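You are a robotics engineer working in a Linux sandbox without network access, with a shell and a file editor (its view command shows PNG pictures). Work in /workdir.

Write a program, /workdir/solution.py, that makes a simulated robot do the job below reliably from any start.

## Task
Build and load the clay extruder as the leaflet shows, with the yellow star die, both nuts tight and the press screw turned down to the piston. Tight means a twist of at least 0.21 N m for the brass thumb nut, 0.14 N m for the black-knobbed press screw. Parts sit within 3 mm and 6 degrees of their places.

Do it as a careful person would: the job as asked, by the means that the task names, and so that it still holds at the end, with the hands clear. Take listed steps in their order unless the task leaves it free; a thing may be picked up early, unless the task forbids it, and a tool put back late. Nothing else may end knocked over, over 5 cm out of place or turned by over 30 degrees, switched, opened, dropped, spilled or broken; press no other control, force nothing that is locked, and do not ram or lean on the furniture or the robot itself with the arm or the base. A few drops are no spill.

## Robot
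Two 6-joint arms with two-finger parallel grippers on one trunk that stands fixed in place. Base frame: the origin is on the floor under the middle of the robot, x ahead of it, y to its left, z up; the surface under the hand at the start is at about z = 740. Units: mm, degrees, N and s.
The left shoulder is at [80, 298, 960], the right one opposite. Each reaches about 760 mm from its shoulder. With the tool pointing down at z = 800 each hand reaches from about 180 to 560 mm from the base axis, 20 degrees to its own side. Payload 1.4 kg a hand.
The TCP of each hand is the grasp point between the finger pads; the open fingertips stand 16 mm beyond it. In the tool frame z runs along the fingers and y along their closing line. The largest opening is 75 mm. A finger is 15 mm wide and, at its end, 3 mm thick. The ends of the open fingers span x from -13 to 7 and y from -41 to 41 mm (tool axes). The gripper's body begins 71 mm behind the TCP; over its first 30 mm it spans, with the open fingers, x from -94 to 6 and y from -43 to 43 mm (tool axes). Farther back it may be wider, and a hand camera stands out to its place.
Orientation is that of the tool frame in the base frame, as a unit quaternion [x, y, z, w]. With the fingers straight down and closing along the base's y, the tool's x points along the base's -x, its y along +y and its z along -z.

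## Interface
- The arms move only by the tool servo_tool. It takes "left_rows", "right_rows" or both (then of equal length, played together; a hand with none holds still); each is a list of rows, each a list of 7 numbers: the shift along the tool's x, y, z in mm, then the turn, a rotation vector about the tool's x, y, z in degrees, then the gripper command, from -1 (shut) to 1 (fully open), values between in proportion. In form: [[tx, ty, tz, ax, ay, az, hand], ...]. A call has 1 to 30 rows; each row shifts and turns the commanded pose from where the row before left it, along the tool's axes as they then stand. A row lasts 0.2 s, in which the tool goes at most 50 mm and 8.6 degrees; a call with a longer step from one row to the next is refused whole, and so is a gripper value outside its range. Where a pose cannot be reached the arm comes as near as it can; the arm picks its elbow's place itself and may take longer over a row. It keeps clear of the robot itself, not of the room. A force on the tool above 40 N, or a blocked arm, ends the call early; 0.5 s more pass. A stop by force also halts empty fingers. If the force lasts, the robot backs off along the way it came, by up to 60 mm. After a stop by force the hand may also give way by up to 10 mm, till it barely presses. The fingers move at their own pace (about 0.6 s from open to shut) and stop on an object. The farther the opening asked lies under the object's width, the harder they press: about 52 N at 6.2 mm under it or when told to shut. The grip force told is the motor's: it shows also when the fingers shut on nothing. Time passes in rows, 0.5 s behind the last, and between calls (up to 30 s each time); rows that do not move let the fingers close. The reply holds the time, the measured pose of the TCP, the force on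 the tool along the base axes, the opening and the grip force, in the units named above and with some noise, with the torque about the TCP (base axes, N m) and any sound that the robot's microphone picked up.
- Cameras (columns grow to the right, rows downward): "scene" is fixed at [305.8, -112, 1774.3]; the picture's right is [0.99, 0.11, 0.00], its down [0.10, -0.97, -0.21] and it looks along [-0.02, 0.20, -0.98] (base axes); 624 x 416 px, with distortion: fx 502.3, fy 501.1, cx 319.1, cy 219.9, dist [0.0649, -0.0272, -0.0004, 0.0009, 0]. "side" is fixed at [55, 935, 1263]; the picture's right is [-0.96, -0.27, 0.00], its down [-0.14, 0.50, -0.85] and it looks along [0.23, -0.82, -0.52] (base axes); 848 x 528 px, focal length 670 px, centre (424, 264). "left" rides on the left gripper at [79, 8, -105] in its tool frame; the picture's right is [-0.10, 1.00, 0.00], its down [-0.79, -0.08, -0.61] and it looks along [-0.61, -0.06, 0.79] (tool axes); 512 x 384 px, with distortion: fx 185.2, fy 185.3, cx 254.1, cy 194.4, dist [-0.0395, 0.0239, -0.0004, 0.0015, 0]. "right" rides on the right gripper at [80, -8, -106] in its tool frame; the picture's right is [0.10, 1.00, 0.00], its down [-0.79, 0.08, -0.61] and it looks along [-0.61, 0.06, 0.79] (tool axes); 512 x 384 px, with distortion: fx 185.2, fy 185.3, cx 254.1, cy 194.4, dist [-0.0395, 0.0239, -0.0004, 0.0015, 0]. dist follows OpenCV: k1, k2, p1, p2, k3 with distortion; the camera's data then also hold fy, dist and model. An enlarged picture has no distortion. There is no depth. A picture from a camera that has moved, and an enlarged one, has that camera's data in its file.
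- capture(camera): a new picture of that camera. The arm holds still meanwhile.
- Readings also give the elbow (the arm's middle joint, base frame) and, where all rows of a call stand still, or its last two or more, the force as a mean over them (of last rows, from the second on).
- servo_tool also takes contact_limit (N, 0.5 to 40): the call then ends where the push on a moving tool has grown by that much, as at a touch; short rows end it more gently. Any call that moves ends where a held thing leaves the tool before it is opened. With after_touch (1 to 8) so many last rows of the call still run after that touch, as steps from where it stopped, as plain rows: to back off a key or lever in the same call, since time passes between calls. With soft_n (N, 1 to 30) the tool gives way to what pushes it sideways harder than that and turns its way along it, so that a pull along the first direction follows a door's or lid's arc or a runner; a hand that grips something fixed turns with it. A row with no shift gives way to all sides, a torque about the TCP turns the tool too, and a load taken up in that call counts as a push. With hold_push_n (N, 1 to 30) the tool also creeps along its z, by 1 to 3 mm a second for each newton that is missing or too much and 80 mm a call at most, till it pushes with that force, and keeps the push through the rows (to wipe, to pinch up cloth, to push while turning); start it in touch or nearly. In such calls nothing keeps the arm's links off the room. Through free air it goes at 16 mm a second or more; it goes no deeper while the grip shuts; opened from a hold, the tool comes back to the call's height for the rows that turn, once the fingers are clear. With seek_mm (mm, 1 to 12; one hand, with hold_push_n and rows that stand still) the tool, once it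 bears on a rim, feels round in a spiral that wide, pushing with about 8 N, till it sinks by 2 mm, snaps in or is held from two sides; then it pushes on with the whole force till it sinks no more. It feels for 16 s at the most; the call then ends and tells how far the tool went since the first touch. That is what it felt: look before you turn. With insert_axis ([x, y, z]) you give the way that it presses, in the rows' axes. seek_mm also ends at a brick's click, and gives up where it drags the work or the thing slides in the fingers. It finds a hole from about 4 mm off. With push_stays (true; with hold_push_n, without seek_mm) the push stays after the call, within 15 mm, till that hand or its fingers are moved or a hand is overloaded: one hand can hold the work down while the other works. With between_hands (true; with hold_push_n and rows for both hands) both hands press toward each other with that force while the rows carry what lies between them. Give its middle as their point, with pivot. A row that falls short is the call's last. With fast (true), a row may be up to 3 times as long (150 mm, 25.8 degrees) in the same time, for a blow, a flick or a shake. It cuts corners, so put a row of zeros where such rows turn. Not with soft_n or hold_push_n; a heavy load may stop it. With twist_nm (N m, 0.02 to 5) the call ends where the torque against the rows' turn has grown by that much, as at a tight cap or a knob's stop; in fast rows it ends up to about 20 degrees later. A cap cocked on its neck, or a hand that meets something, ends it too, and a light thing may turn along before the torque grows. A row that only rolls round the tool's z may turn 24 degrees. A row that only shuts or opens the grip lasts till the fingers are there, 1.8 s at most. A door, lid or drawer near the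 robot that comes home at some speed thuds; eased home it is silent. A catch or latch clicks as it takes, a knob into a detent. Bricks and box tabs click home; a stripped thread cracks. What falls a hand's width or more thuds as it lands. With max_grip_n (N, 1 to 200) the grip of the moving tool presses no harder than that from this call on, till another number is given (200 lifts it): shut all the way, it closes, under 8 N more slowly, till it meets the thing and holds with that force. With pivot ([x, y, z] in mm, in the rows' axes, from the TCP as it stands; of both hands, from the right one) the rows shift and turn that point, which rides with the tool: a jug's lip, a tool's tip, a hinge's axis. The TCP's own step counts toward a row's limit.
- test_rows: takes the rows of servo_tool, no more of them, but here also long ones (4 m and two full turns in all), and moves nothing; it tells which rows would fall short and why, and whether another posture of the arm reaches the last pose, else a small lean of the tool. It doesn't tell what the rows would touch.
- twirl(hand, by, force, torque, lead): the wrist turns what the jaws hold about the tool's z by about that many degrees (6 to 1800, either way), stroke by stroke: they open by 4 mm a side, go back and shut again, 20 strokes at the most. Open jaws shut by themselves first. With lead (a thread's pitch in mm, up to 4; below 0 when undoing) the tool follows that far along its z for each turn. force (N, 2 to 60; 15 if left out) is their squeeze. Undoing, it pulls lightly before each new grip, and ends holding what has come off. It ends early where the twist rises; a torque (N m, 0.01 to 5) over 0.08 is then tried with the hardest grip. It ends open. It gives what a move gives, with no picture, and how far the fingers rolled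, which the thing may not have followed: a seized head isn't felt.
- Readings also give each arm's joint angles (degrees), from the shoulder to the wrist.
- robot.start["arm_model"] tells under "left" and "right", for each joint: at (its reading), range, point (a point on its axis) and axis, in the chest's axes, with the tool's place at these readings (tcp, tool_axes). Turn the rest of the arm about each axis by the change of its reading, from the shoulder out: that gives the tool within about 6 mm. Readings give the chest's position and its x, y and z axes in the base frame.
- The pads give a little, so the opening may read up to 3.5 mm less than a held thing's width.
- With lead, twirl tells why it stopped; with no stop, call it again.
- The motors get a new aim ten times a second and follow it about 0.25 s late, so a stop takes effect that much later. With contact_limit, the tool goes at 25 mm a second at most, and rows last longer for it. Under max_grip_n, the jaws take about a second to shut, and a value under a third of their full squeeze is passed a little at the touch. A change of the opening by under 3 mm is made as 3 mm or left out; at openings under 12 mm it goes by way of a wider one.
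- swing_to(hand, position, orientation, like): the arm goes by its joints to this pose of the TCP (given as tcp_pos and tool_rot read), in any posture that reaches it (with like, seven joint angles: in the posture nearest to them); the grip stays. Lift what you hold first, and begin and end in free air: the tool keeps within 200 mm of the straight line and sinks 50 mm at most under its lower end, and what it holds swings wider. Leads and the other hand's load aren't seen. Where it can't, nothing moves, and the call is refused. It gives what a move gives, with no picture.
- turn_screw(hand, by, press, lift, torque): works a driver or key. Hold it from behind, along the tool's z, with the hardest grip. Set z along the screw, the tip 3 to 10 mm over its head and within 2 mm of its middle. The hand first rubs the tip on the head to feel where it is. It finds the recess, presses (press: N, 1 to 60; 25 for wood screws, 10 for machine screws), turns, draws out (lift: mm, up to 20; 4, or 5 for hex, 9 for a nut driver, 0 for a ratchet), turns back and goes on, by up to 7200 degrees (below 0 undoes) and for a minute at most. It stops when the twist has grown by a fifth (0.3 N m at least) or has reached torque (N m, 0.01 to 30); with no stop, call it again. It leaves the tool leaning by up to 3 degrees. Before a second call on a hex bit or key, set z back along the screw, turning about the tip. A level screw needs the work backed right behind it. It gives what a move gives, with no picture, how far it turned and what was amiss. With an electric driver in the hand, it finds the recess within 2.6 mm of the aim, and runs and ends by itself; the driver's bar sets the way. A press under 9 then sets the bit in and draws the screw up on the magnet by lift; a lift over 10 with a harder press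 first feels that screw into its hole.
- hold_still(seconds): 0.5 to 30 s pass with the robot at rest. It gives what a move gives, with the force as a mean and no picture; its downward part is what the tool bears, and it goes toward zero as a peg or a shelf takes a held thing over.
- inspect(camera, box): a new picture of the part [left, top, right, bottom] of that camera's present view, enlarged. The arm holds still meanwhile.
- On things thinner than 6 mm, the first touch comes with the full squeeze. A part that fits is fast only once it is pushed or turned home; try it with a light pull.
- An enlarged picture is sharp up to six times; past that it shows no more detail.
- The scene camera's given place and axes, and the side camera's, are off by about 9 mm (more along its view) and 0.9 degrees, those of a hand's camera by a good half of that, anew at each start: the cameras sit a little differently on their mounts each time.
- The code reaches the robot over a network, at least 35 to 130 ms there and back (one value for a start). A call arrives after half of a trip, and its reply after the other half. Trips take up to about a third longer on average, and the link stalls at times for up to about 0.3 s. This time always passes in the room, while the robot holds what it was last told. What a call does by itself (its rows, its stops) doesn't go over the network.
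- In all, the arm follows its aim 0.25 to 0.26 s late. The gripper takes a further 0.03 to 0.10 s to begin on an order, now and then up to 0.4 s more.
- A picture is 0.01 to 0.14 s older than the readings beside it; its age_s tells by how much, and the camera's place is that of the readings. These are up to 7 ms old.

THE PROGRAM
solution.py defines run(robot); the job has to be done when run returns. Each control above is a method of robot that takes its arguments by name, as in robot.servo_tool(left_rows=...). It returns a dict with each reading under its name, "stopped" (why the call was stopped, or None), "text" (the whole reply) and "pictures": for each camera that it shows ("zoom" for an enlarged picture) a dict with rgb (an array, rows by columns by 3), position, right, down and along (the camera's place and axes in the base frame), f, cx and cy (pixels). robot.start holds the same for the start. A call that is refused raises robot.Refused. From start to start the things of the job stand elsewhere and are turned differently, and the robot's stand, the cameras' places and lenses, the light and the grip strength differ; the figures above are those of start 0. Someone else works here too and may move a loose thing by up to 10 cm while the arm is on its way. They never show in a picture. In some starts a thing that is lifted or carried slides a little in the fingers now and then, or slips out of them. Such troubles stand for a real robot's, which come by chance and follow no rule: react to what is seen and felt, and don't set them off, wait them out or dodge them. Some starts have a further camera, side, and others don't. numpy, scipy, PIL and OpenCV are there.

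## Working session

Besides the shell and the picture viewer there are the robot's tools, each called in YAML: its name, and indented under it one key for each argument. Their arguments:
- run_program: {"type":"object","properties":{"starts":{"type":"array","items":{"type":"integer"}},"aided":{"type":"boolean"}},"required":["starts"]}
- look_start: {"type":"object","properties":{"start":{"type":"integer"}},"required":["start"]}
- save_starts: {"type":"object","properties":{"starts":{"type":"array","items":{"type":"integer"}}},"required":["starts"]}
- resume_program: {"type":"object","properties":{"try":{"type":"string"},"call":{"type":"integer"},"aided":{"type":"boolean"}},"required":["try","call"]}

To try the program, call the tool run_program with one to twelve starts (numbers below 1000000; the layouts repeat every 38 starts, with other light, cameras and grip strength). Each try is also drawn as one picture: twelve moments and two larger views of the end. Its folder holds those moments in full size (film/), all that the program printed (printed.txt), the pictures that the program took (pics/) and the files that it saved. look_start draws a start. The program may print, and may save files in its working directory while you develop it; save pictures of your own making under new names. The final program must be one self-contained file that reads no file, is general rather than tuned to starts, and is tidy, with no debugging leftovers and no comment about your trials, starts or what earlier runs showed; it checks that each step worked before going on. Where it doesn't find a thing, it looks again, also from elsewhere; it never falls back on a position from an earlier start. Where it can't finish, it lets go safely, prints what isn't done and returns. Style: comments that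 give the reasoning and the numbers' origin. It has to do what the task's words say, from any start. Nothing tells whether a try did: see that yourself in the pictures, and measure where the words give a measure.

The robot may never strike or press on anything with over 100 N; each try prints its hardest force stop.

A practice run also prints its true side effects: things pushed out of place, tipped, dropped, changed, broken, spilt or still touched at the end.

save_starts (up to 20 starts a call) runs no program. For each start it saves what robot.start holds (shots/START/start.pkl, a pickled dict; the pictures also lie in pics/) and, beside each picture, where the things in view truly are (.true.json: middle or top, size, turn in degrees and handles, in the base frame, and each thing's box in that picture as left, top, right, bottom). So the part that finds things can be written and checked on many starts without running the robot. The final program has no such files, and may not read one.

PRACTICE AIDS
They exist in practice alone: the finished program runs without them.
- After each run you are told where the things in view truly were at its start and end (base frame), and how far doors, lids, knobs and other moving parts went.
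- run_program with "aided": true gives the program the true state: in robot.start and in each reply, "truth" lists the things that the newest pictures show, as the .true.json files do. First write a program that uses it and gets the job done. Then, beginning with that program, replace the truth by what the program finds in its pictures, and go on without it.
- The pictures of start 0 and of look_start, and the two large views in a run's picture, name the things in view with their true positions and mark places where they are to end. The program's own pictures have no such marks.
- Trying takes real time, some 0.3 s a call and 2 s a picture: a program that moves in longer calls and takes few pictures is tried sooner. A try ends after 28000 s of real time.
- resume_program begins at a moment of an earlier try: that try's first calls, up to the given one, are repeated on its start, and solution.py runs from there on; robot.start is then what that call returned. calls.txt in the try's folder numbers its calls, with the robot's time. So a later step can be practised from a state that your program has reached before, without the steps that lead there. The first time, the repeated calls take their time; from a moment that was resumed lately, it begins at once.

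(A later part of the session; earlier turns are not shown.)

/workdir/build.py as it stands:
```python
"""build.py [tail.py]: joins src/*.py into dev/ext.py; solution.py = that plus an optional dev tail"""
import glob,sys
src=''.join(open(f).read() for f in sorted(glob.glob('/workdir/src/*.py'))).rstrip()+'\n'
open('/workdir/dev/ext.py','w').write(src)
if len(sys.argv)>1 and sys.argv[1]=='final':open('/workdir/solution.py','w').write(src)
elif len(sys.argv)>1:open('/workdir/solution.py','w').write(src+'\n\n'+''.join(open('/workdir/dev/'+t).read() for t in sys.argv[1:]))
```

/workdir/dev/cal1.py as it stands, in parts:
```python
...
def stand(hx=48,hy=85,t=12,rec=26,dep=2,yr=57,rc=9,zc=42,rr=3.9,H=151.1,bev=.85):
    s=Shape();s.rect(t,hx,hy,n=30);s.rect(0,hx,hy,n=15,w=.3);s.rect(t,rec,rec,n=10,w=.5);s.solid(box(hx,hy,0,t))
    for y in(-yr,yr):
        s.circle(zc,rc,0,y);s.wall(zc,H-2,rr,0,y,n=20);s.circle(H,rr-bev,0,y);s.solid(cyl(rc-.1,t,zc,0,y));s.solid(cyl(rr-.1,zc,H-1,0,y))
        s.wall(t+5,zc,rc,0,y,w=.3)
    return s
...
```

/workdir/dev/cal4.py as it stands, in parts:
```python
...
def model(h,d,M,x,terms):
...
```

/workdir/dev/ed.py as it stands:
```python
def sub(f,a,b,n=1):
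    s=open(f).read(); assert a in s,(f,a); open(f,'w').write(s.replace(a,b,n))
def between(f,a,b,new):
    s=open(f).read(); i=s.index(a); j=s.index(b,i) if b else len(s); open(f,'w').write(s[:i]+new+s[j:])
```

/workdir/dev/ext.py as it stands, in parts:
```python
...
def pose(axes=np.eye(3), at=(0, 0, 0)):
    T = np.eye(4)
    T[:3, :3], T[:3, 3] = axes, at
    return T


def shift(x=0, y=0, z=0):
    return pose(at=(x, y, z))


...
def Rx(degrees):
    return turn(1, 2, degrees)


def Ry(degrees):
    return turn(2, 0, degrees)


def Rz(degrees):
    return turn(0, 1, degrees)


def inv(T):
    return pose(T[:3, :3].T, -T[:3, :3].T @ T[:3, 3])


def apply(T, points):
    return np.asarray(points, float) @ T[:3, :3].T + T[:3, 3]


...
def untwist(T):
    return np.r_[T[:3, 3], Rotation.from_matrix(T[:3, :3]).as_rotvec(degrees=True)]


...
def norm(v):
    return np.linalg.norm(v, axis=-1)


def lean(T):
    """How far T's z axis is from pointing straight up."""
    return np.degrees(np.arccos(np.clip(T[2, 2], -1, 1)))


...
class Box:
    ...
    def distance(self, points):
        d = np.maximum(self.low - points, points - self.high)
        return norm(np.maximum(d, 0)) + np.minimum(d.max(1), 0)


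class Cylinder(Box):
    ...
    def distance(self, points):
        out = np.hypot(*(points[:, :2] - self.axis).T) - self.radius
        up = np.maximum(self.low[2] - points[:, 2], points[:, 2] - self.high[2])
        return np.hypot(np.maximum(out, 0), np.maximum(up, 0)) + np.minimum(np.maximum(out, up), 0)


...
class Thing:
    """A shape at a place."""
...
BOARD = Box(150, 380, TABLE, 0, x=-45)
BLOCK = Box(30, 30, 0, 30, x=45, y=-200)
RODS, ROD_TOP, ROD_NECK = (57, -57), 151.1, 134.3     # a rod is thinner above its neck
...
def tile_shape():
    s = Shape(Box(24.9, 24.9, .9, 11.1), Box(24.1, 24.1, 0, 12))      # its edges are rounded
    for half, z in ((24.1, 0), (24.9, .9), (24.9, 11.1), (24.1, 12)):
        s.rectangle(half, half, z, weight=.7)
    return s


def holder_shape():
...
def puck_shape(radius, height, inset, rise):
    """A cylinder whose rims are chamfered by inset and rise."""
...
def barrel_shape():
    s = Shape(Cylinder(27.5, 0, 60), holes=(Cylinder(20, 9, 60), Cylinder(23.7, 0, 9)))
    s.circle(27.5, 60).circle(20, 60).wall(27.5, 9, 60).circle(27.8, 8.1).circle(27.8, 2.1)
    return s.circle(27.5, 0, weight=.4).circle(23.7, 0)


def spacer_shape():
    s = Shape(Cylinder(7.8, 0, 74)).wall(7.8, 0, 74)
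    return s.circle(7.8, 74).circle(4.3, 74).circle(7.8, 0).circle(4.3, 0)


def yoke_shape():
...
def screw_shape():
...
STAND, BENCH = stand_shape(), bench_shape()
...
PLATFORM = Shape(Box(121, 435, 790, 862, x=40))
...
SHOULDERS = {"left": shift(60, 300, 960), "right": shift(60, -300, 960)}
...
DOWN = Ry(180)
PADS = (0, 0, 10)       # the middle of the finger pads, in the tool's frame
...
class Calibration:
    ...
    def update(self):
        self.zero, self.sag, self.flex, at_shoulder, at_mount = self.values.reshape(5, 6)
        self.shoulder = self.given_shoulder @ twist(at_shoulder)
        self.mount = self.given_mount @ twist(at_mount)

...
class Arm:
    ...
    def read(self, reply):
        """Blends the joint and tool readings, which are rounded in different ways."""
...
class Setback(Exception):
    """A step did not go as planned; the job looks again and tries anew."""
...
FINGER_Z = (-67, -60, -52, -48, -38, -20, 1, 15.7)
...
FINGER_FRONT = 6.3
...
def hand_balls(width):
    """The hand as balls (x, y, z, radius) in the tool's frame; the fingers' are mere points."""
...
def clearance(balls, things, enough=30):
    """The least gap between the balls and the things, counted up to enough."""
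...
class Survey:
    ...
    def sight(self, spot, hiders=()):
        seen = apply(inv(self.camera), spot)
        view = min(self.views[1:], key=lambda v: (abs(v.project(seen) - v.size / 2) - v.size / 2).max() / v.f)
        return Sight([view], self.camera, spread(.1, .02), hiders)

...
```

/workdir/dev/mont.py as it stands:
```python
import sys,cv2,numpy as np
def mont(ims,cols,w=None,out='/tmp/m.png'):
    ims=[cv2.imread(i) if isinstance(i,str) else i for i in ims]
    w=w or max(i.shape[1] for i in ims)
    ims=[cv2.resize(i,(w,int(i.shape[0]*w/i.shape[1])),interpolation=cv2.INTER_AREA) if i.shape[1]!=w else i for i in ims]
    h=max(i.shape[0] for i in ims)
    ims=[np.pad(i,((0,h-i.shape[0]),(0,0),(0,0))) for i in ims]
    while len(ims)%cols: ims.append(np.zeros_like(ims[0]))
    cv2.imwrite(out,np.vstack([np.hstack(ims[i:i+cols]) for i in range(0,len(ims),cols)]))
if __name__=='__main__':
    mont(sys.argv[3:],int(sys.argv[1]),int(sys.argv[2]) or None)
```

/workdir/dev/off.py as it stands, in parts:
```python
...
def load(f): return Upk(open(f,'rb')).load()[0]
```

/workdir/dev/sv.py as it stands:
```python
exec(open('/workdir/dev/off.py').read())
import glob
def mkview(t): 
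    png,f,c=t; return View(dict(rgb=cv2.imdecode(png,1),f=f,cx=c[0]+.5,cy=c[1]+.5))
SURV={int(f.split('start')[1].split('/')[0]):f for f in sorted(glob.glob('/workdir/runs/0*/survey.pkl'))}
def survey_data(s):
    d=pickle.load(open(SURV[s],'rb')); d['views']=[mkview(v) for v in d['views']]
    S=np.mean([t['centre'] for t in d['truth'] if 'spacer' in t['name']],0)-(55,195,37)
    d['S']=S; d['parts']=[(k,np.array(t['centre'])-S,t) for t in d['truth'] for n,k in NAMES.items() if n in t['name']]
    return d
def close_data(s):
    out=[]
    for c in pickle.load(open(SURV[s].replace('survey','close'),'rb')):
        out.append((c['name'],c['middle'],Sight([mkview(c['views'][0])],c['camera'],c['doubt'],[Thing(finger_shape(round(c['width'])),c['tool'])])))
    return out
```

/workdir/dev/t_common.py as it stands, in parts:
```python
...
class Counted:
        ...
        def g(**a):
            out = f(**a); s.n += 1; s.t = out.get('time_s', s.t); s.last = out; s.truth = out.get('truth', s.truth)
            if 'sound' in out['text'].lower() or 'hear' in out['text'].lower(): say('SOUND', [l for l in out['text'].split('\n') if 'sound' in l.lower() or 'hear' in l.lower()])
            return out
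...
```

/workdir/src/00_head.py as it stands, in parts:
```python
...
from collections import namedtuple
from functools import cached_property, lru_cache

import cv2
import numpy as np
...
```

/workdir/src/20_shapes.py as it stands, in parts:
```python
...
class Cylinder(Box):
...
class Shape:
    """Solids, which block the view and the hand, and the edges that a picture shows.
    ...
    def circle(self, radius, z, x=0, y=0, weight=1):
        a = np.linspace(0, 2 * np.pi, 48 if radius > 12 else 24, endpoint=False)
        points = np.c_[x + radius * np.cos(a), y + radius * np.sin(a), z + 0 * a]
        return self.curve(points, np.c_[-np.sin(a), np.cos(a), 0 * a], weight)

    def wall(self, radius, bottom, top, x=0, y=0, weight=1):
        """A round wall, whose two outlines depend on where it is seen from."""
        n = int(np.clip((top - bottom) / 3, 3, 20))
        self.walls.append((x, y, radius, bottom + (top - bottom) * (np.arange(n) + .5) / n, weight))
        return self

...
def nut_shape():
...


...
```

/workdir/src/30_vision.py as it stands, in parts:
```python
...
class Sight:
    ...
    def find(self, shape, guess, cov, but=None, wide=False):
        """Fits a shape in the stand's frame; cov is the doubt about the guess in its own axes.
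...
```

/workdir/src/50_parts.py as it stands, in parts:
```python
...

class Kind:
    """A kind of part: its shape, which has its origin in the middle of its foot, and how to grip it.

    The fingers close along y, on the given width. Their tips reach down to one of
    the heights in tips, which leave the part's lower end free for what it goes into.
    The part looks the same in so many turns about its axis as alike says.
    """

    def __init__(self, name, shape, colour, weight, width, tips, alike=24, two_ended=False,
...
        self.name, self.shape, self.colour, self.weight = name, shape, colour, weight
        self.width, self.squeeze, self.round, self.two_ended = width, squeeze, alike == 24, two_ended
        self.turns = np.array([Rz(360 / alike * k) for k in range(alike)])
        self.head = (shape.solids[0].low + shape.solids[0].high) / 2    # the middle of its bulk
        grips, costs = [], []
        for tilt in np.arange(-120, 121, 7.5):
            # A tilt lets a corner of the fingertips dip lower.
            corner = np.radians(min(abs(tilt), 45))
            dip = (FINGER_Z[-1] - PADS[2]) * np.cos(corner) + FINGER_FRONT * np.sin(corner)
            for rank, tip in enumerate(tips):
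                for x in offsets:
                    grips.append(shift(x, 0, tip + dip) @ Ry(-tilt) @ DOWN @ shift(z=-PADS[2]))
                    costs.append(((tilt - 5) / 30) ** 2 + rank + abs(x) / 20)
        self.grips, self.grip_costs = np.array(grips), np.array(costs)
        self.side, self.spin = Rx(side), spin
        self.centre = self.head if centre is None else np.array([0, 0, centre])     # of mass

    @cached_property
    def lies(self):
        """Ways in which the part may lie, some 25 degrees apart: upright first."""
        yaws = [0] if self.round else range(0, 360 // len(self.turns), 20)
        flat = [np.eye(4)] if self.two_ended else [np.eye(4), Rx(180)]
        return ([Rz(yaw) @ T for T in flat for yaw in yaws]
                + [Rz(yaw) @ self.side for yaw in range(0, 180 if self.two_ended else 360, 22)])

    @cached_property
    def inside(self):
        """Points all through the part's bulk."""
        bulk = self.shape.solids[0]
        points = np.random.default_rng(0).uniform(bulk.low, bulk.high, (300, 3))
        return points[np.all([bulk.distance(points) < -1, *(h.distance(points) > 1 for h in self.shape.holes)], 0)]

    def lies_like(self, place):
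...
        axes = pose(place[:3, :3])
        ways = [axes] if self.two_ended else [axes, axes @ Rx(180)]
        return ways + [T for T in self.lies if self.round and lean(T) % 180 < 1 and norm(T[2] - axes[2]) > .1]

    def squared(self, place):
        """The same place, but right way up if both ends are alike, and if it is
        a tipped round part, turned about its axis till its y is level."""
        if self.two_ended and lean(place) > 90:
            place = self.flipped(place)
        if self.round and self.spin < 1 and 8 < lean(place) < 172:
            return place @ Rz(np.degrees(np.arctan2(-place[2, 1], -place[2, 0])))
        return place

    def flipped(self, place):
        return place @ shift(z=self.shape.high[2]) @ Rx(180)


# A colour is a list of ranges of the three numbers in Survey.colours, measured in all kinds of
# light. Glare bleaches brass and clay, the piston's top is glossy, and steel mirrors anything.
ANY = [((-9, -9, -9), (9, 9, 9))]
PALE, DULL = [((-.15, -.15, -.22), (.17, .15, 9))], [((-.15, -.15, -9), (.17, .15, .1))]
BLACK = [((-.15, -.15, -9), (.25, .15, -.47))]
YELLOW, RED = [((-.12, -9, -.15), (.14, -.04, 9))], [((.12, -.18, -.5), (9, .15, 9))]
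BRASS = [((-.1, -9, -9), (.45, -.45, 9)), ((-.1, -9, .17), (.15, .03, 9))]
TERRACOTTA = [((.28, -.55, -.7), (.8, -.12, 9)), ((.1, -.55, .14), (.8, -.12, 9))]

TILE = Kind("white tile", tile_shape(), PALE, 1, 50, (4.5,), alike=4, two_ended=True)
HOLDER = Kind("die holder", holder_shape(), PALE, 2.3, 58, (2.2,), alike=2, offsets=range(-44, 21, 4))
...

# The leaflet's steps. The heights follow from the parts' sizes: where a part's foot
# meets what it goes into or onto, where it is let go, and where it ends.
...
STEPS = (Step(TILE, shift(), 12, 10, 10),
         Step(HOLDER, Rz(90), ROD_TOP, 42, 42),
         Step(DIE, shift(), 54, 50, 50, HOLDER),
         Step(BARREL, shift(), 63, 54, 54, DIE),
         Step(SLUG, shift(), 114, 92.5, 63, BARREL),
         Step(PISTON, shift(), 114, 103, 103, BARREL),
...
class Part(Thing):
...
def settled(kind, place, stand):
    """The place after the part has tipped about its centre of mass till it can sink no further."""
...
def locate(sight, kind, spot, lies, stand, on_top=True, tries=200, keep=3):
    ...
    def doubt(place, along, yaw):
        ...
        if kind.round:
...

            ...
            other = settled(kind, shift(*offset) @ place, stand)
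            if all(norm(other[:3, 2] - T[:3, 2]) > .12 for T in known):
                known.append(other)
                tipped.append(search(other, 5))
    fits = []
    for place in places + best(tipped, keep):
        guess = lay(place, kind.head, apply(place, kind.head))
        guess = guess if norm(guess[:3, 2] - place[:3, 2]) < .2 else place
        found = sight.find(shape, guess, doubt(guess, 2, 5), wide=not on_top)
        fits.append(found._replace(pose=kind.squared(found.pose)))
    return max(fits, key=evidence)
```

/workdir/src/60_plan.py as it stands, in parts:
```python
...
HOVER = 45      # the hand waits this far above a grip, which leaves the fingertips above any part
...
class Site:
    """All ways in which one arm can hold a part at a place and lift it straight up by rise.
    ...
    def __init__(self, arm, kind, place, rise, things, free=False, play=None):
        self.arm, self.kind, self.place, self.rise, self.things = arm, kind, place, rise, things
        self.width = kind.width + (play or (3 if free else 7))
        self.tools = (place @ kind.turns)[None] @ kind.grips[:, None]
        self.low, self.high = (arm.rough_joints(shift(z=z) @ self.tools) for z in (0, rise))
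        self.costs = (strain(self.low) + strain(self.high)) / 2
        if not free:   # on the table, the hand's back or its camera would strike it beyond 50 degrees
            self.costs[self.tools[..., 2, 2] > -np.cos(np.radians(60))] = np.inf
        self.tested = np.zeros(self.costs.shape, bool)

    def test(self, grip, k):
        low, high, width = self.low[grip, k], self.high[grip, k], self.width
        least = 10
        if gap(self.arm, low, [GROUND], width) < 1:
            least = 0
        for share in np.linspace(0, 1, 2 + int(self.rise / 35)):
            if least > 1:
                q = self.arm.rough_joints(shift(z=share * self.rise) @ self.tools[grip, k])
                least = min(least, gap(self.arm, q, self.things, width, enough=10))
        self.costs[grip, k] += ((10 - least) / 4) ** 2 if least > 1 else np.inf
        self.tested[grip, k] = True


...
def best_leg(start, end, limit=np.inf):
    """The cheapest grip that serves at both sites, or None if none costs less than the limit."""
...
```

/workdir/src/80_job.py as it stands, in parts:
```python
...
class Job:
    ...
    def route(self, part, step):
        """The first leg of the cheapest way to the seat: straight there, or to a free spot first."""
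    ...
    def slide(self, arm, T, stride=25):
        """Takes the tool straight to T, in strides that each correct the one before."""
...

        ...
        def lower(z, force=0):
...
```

View /tmp/m.png

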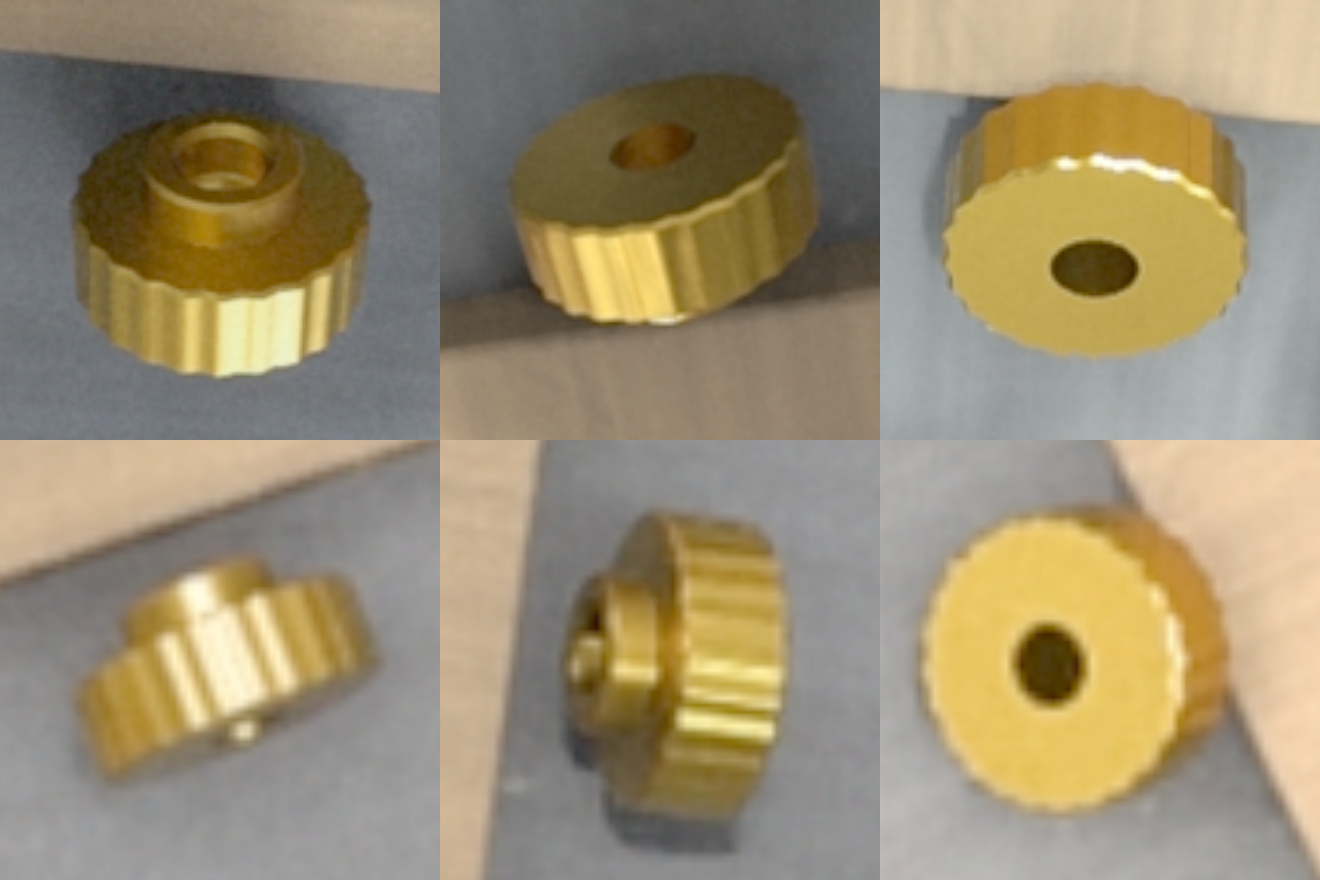

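```bash
cd /workdir && cat > /tmp/e.py <<'E'
exec(open('dev/ed.py').read())
between('src/20_shapes.py','def nut_shape','def screw_shape','''def nut_shape():
    s = Shape(Cylinder(14.5, 5, 15), Cylinder(7.5, 0, 5)).wall(14.5, 5, 15).wall(7.5, 0, 5)
    s.circle(14.5, 15).circle(14.5, 5, weight=.6).circle(4.25, 15)
    return s.circle(7.5, 0).circle(7.5, 5).circle(4.7, 0)


''')
E
python3 /tmp/e.py; python3 build.py t_common.py; python3 dev/tcl.py nut 1 15 16 | cut -c1-400; grep -n "" runs/019_start0/log.txt | grep -A32 "ROUTE yellow" | cut -c1-170
```

```text
1 thumb nut 0.80 e[0.1 0.6 0.3] tilt 0/0 0.4s | thumb nut 0.73 e[-0.7  3.4  4.3] tilt 26/24 0.7s
15 thumb nut 0.51 e[-0.3 -0.   0.3] tilt 90/90 0.4s | thumb nut 0.73 e[ 0.7 -0.5  0.6] tilt 0/0 0.4s
16 thumb nut 0.74 e[-0.4 -1.4  0.1] tilt 0/0 0.4s | thumb nut 0.62 e[-1.  -0.4  0.2] tilt 91/90 0.5s
thumb nut [0.51, 0.62, 0.73, 0.73, 0.74] false [0.05, 0.07, 0.16, 0.17, 0.54]
59:[139 177s] ROUTE yellow star die left 3.95 [-1.31  0.   22.59  0.   -7.5   0.  ] None 0.4
60:[141 179s]   measure yellow star die [1.67 1.37 0.93] 0.08
61:[143 182s]     settled 1 [ 1.21  0.55  1.51  0.1  -0.15  0.09]
62:[145 185s]     settled 0 [-0.73  0.29 -1.08  0.24 -0.04  0.05]
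63:[150 193s] WEIGHT yellow star die 0.34
64:[152 196s]   hand 43.4 [ 0.17 -0.24  0.09  0.06  1.45 -0.01] foot [ 0.77 -0.27  0.02]
65:[154 196s]   seat [ 1.25 -1.38  0.42 -0.23 -0.26 -0.  ] off [-0.53  0.7 ]
66:[155 198s]     settled 1 [ 1.5   0.86 -0.5   0.24 -0.23 -0.14]
67:[160 204s]   hand 43.4 [ 0.03 -0.   -0.   -0.03 -0.13  0.01] foot [-0.02  0.01  0.  ]
68:[162 204s]   seat [ 0.76 -0.53 -0.04 -0.2  -0.23 -0.05] off [-0.31  0.77]
69:[163 206s]     settled 1 [-1.01 -0.11 -1.94 -0.03  0.14  0.06]
70:[164 207s]   press [ 0  0 -1] 0 foot [-2.1   0.51 -2.  ] turn [-0.28 -0.47 -0.  ] [ 0.2 -0.6  5.5]
71:[165 209s]   press [ 2.5  0.  -1. ] 0.6 foot [ 0.14 -0.33 -1.94] turn [-0.17 -0.44  0.13] [-3.   3.1  3.1]
72:[166 210s]   press [ 2.5  0.  -1. ] 1.1 foot [ 0.36  0.31 -1.91] turn [-0.23 -0.37 -0.13] [-2.9  1.3  0. ]
73:[167 211s]   press [ 2.5  0.  -1. ] 1.6 foot [ 0.57  0.93 -1.94] turn [-0.12 -0.38 -0.22] [-2.2  1.5  0.1]
74:[168 213s]   press [-3.12  0.83 -1.  ] -1.67 foot [-2.66  0.29 -1.38] turn [ 0.14  0.11 -0.07] [ 4.5 -2.4  2. ]
75:[169 214s]   press [ 3.75  0.83 -1.  ] 1.37 foot [ 1.06  0.98 -1.89] turn [-0.3  -0.46 -0.05] [-5.3  2.7  1.6]
76:[170 215s]   press [ 3.75  0.83 -1.  ] 1.87 foot [ 0.5   1.22 -1.63] turn [-0.39 -0.51 -0.03] [-0.8  0.1  2.5]
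77:[171 216s]   press [ 3.75  0.83 -1.  ] 2.37 foot [-0.01  0.98 -1.91] turn [-0.46 -0.63  0.  ] [-4.2  1.6  0.9]
78:[172 218s]   press [-4.   -0.83 -1.  ] -2.21 foot [-3.54 -0.68 -1.47] turn [-0.08  0.09  0.03] [ 5.4 -1.8  0.4]
79:[173 220s]   press [ 4.   -0.83 -1.  ] 1.75 foot [ 1.16  0.24 -1.86] turn [-0.41 -0.31 -0.04] [-5.4  1.6  0.2]
80:[174 221s]   press [ 4.   -0.83 -1.  ] 2.25 foot [ 0.48  0.27 -1.82] turn [-0.36 -0.72 -0.14] [-2.9  1.5  0.5]
81:[175 222s]   press [ 4.   -0.83 -1.  ] 2.75 foot [ 0.13 -0.05 -1.55] turn [-0.46 -0.76 -0.13] [-2.2  2.7  0.8]
82:[176 224s]   press [-4.    1.67 -1.  ] -2.3 foot [-3.13  0.73 -1.77] turn [-0.18 -0.03  0.05] [ 5.1 -2.8  0.5]
83:[177 225s]   press [ 4.    1.67 -1.  ] 1.81 foot [ 0.45  1.25 -1.83] turn [-0.39 -0.7  -0.  ] [-5.4  2.8 -0.1]
84:[178 226s]   press [ 4.    1.67 -1.  ] 2.31 foot [ 0.22  1.05 -1.84] turn [-0.27 -0.84 -0.12] [-2.8  0.3  0.4]
85:[179 227s]   press [ 4.    1.67 -1.  ] 2.81 foot [ 0.19  0.49 -1.79] turn [-0.35 -0.67 -0.03] [-1.1  0.3  3. ]
86:[180 229s]   press [-4.   -1.67 -1.  ] -2.3 foot [-3.41 -0.89 -1.64] turn [-0.23  0.06  0.09] [ 4.2 -2.5  0.5]
87:[181 230s]   press [ 4.   -1.67 -1.  ] 1.81 foot [ 0.99 -0.96 -1.76] turn [-0.59 -0.64 -0.21] [-4.   3.2  1.9]
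88:[182 232s]   press [ 4.   -1.67 -1.  ] 2.31 foot [ 0.33 -0.4  -1.77] turn [-0.71 -0.7  -0.37] [-1.2  0.9  1.8]
89:[183 233s]   press [ 4.   -1.67 -1.  ] 2.81 foot [ 0.37 -0.28 -1.67] turn [-0.78 -0.59 -0.04] [-0.3  0.8  1.6]
90:[184 234s]   press [-4.  0. -1.] -2.3 foot [-3.21 -0.41 -1.86] turn [-0.23 -0.09  0.03] [ 4.4 -2.7  1.3]
91:[184 234s] Traceback (most recent call last):
```

```bash
cd /workdir && cat > /tmp/e.py <<'E'
exec(open('dev/ed.py').read())
f='src/50_parts.py'
between(f,'class Kind:','# A colour is','''class Kind:
    """A kind of part: its shape, which has its origin in the middle of its foot, and how to grip it.

    The fingers close along y, on one of the widths in holds. Their tips reach down to one of
    the heights given with it, which leave the part's lower end free for what it goes into.
    The part looks the same in so many turns about its axis as alike says. Side is its
    lean when tipped over, and spin how much a turn about its axis shows in a picture.
    """

    def __init__(self, name, shape, colour, weight, holds, alike=24, two_ended=False,
                 squeeze=200, offsets=(0,), side=90, centre=None, spin=.1):
        self.name, self.shape, self.colour, self.weight, self.squeeze = name, shape, colour, weight, squeeze
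        self.width, self.round, self.two_ended = max(holds), alike == 24, two_ended
        self.turns, self.side, self.spin = np.array([Rz(360 / alike * k) for k in range(alike)]), Rx(side), spin
        self.head = (shape.solids[0].low + shape.solids[0].high) / 2    # the middle of its bulk
        self.centre = self.head if centre is None else np.array([0, 0, centre])     # of its mass
        grips = []
        for (width, tips), tilt, x in product(holds.items(), np.arange(-120, 121, 7.5), offsets):
            # A tilt lets a corner of the fingertips dip lower.
            corner = np.radians(min(abs(tilt), 45))
            dip = (FINGER_Z[-1] - PADS[2]) * np.cos(corner) + FINGER_FRONT * np.sin(corner)
            for rank, tip in enumerate(tips):
                tool = shift(x, 0, tip + dip) @ Ry(-tilt) @ DOWN @ shift(z=-PADS[2])
                hand = hand_balls(round(width) + 6)
                if (shape.distance(apply(tool, hand[:, :3])) - hand[:, 3]).min() > 2.2:
                    grips.append((tool, width, ((tilt - 5) / 30) ** 2 + rank + abs(x) / (2 if self.round else 20)))
        self.grips, self.widths, self.grip_costs = map(np.array, zip(*grips))

    @cached_property
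    def lies(self):
        """Ways in which the part may lie, some 20 degrees apart."""
        yaws = [0] if self.round else range(0, 360 // len(self.turns), 20)
        flat = [np.eye(4)] if self.two_ended else [np.eye(4), Rx(180)]
        return ([Rz(yaw) @ T for T in flat for yaw in yaws]
                + [Rz(yaw) @ self.side for yaw in range(0, 180 if self.two_ended else 360, 22)])

    def lies_like(self, place):
        """The ways of lying that could be mistaken for this one from afar."""
        axes = pose(place[:3, :3])
        ways = [axes] if self.two_ended else [axes, axes @ Rx(180)]
        return ways + [T for T in self.lies if self.round and lean(T) % 180 < 1 and norm(T[2] - axes[2]) > .1]

    @cached_property
    def inside(self):
        """Points all through the part's bulk."""
        bulk = self.shape.solids[0]
        points = np.random.default_rng(0).uniform(bulk.low, bulk.high, (300, 3))
        return points[np.all([bulk.distance(points) < -1, *(h.distance(points) > 1 for h in self.shape.holes)], 0)]

    def flipped(self, place):
        """The place with the part's bulk turned end for end."""
        return place @ shift(z=2 * self.head[2]) @ Rx(180)

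    def alike(self, place):
        """All poses that come to the same as this one. Those of a tipped round part begin with its y level."""
        ends = [T for T in (place, self.flipped(place)) if lean(T) < 135] if self.two_ended else [place]
        if self.round and 8 < lean(place) < 172:
            ends = [T @ Rz(np.degrees(np.arctan2(-T[2, 1], -T[2, 0]))) for T in ends]
        return np.vstack([T @ self.turns for T in ends])


''')
between(f,'TILE = Kind','# The leaflet','''TILE = Kind("white tile", tile_shape(), PALE, 1, {50: (4.5,)}, alike=4, two_ended=True)
HOLDER = Kind("die holder", holder_shape(), PALE, 2.3, {58: (2.2,)}, alike=2, offsets=range(-44, 21, 4))
DIE = Kind("yellow star die", puck_shape(23, 13, 1, 1), YELLOW, .4, {46: (6.2,)}, two_ended=True)
BARREL = Kind("barrel", barrel_shape(), ANY, 1.5, {55: (35, 44)})
SLUG = Kind("clay slug", puck_shape(19, 40, 2.4, 2.7), TERRACOTTA, 1, {38: (24,)}, two_ended=True, squeeze=15)
PISTON = Kind("piston", puck_shape(19.3, 24, 1.3, 1.4), DULL, .4, {38.6: (13.5,)}, two_ended=True)
SPACER = Kind("spacer", spacer_shape(), ANY, .9, {15.6: (48, 57)}, two_ended=True, offsets=(0, 3, -3))
YOKE = Kind("yoke", yoke_shape(), RED, 4, {36: (2,)}, alike=2, offsets=(0, -20, 20))
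NUT = Kind("thumb nut", nut_shape(), BRASS, .7, {29: (5, 2, -1)})
SCREW = Kind("press screw", screw_shape(), BLACK, .8, {44: (57, 54), 11: (32, 25)}, side=74, centre=42, spin=18)

''')
sub(f,"""        found = sight.find(shape, guess, doubt(guess, 2, 5), wide=not on_top)
        fits.append(found._replace(pose=kind.squared(found.pose)))
""","""        fits.append(sight.find(shape, guess, doubt(guess, 2, 5), wide=not on_top))
""")
sub('src/00_head.py',"from functools import cached_property, lru_cache\n","from functools import cached_property, lru_cache\nfrom itertools import product\n")
f='src/60_plan.py'
sub(f,"""        self.width = kind.width + (play or (3 if free else 7))
        self.tools = (place @ kind.turns)[None] @ kind.grips[:, None]
""","""        self.widths = kind.widths + (play or (3 if free else 7))
        self.tools = kind.alike(place)[None] @ kind.grips[:, None]
""")
sub(f,"low, high, width = self.low[grip, k], self.high[grip, k], self.width","low, width = self.low[grip, k], self.widths[grip]")
E
python3 /tmp/e.py; python3 build.py t_common.py; cat > dev/tplan.py <<'E'
exec(open('/workdir/dev/sv.py').read())
print({k.name:len(k.grips) for k in NAMES.values()})
tmpl=sorted(glob.glob('/workdir/runs/024_start1/ck_*.pkl'))[-1]
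def mkjob(s):
    job=load(tmpl); d=survey_data(s); parts,cl=pickle.load(open(f'/tmp/found{s}.pkl','rb')); job.base=d['base']
    for arm in job.arms:
        arm.model.given_shoulder=job.base@SHOULDERS[arm.name]; arm.model.values=arm.model.USUAL.copy(); arm.model.update()
    job.loose=[Part(next(k for k in NAMES.values() if k.name==n),P) for n,P in parts]
    job.fixtures=[Thing(Shape(BLOCK)),Thing(PLATFORM,job.base)]+[Thing(Shape(Box(*(h-l)[:2]/2,l[2],h[2],*(h+l)[:2]/2)) if h[0]!=23 else DIE.shape,P) for l,h,P in cl]
    return job
if __name__=='__main__':
  for s in map(int,sys.argv[1:]) if sys.argv[1:] else sorted(SURV):
    job=mkjob(s); out=[]
    for step in STEPS:
        part=[p for p in job.loose if p.kind is step.kind][0]; k=part.kind
        for n in range(4):
            t=time.process_time()
            try: leg,place=job.route(part,step)
            except Setback as e: out.append(f'{k.name} FAIL {time.process_time()-t:.0f}s'); break
            t=time.process_time()-t; g=untwist(k.grips[leg.grip]@DOWN)
            if place is not None or n or leg.cost>10 or t>2: out.append(f"{k.name.split()[-1]} {leg.arm.name[0]} c{leg.cost:.0f} w{k.widths[leg.grip]:.0f} t{-g[4]:.0f}"+('' if place is None else f' ->{place[:2,3].round()} l{lean(place):.0f}')+f' {t:.0f}s')
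            if place is None: break
            part.place=place
        job.loose.remove(part); part.place=step.spot@shift(z=step.seat); job.built.append(part)
    print(s,(-job.base[:2,3]).round(),' | '.join(out),flush=True)
E
cat > /tmp/e.py <<'E'
exec(open('dev/ed.py').read())
f='src/80_job.py'
between(f,'    def route(','    def slide(','''    def route(self, part, step):
        """The first leg of the cheapest way to the seat, and the free spot where it ends if not there."""
        kind, things = part.kind, self.things(part)
        starts = [Site(arm, kind, part.place, self.lift_for(part.place), things) for arm in self.arms]
        seat = self.stand.place @ step.spot @ shift(z=step.release)
        ends = [Site(arm, kind, seat, max(ROD_TOP + 14 - step.release, 25), things, free=True) for arm in self.arms]
        best, least = None, 40
        for start, end in zip(starts, ends):
            if leg := best_leg(start, end, least):
                best, least = (leg, None), leg.cost
        detour = None
        for place in self.free_spots(part, things) if least > 14 else ():
            stops = [Site(arm, kind, place, HOVER, things) for arm in self.arms]
            for start, stop in zip(starts, stops):
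                if first := best_leg(start, stop, least - 9):
                    for again, end in zip(stops, ends):
                        if second := best_leg(again, end, least - 8 - first.cost):
                            best, least = (first, place), first.cost + second.cost + 8
                    detour = min(detour or (np.inf,), (first.cost + lean(place) / 10, first, place), key=lambda d: d[0])
        if best or detour:
            return best or detour[1:]
        raise Setback(f"no grip takes the {kind.name} to its place")

    def lift_for(self, place):
        """How far a part must be lifted before it may be carried off."""
        over_stand = (abs(apply(inv(self.stand.place), place[:3, 3])[:2]) < STAND.high[:2]).all()
        return max(HOVER, (ROD_TOP + 10 - place[2, 3]) * over_stand)

    def free_spots(self, part, things):
        """Places on the board, well clear of all else, where a part could be laid down."""
        kind = part.kind
        rests = [] if kind is SCREW else [Rz(yaw) for yaw in range(0, 1 if kind.round else 180, 45)]
        if kind.round and lean(part.place) > 45:
            rests += [Rz(yaw) @ kind.side for yaw in range(0, 180 if kind.two_ended else 360, 45)]
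        for rest in rests:
            rest = settled(kind, shift(-120) @ rest, self.stand)
            for x, y in product((-160, -120, -80, -10, 60), range(-270, 271, 60)):
                place = shift(*(x, y) - apply(rest, kind.head)[:2]) @ rest
                skin = apply(place, kind.shape.skin[::3])
                if (BOARD.distance(skin * (1, 1, 0) - (0, 0, 6)).max() < -5
                        and clearance(np.c_[skin, 0 * skin[:, 0]], things) > 18):
                    yield place

''')
E
python3 /tmp/e.py;  python3 build.py t_common.py; (python3 dev/tplan.py 0 1 2 3 4 5 6 7 > /tmp/a.txt 2>&1 & python3 dev/tplan.py 10 11 13 14 15 16 18 19 > /tmp/b.txt 2>&1; wait; cat /tmp/a.txt /tmp/b.txt)
```

```text
{'white tile': 33, 'die holder': 424, 'yellow star die': 33, 'barrel': 66, 'clay slug': 33, 'piston': 33, 'spacer': 198, 'yoke': 76, 'thumb nut': 99, 'press screw': 88}
0 [387. 126.] 
1 [467.  21.] 
2 [465. 142.] 
3 [452. 104.] screw r c12 w11 t105 ->[-164.   46.] l74 2s | screw l c1 w44 t30 0s
4 [408.  64.] screw r c10 w44 t-82 ->[-160. -208.] l74 2s | screw r c2 w44 t30 0s
5 [528.  59.] yoke r c1 w36 t0 ->[-120. -270.] l0 0s | yoke l c4 w36 t38 0s | screw r c13 w11 t105 ->[-164.  106.] l74 2s | screw l c2 w44 t38 0s
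6 [530.  51.] holder l c11 w58 t38 1s | yoke r c1 w36 t8 ->[-120. -270.] l0 0s | yoke l c4 w36 t38 0s
7 [533.  45.] holder l c0 w58 t0 ->[-80. 270.] l0 1s | holder l c0 w58 t8 ->[-80. 270.] l0 1s | holder l c0 w58 t8 ->[-80. 270.] l0 1s | holder l c0 w58 t8 ->[-80. 270.] l0 1s
{'white tile': 33, 'die holder': 424, 'yellow star die': 33, 'barrel': 66, 'clay slug': 33, 'piston': 33, 'spacer': 198, 'yoke': 76, 'thumb nut': 99, 'press screw': 88}
10 [430. -44.] screw r c14 w44 t90 0s
11 [494.  73.] press screw FAIL 1s
13 [427.  12.] 
14 [509. 116.] screw r c11 w44 t97 0s
15 [414.  20.] nut r c15 w29 t90 2s | screw l c14 w11 t105 ->[-160. -208.] l74 2s | screw r c2 w44 t30 0s
16 [530. 153.] 
18 [431. 209.] holder l c0 w58 t0 ->[-120.  270.] l0 1s | holder l c3 w58 t30 1s | screw r c10 w44 t97 0s
19 [436. 108.] holder l c0 w58 t0 ->[-80. 270.] l0 1s | holder l c3 w58 t30 1s
```

```bash
cd /workdir; ls; wc -l src/*.py dev/*.py
```

```text
build.py
dev
pics
runs
shots
solution.py
src
start0
tl.py
    18 src/00_head.py
    84 src/10_poses.py
   242 src/20_shapes.py
   187 src/30_vision.py
   306 src/40_arm.py
    66 src/45_hand.py
   197 src/50_parts.py
   108 src/60_plan.py
   162 src/70_scene.py
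   361 src/80_job.py
    39 dev/base0.py
    26 dev/cal1.py
    10 dev/cal2.py
    25 dev/cal3.py
    41 dev/cal4.py
    35 dev/cal5.py
    11 dev/cal6.py
    21 dev/dims.py
     4 dev/ed.py
  1731 dev/ext.py
    12 dev/grip1.py
    32 dev/kin.py
    11 dev/mont.py
     4 dev/off.py
    58 dev/parts0.py
    23 dev/parts1.py
    14 dev/parts2.py
     7 dev/plot.py
    43 dev/refine.py
    15 dev/sv.py
    41 dev/t_aided.py
    67 dev/t_common.py
    27 dev/t_exp1.py
    12 dev/t_exp2.py
    18 dev/t_exp3.py
    39 dev/t_exp4.py
     9 dev/t_exp5.py
    19 dev/t_exp6.py
    20 dev/tcl.py
    25 dev/tplan.py
    29 dev/tsv.py
   138 dev/vis.py
  4337 total
```

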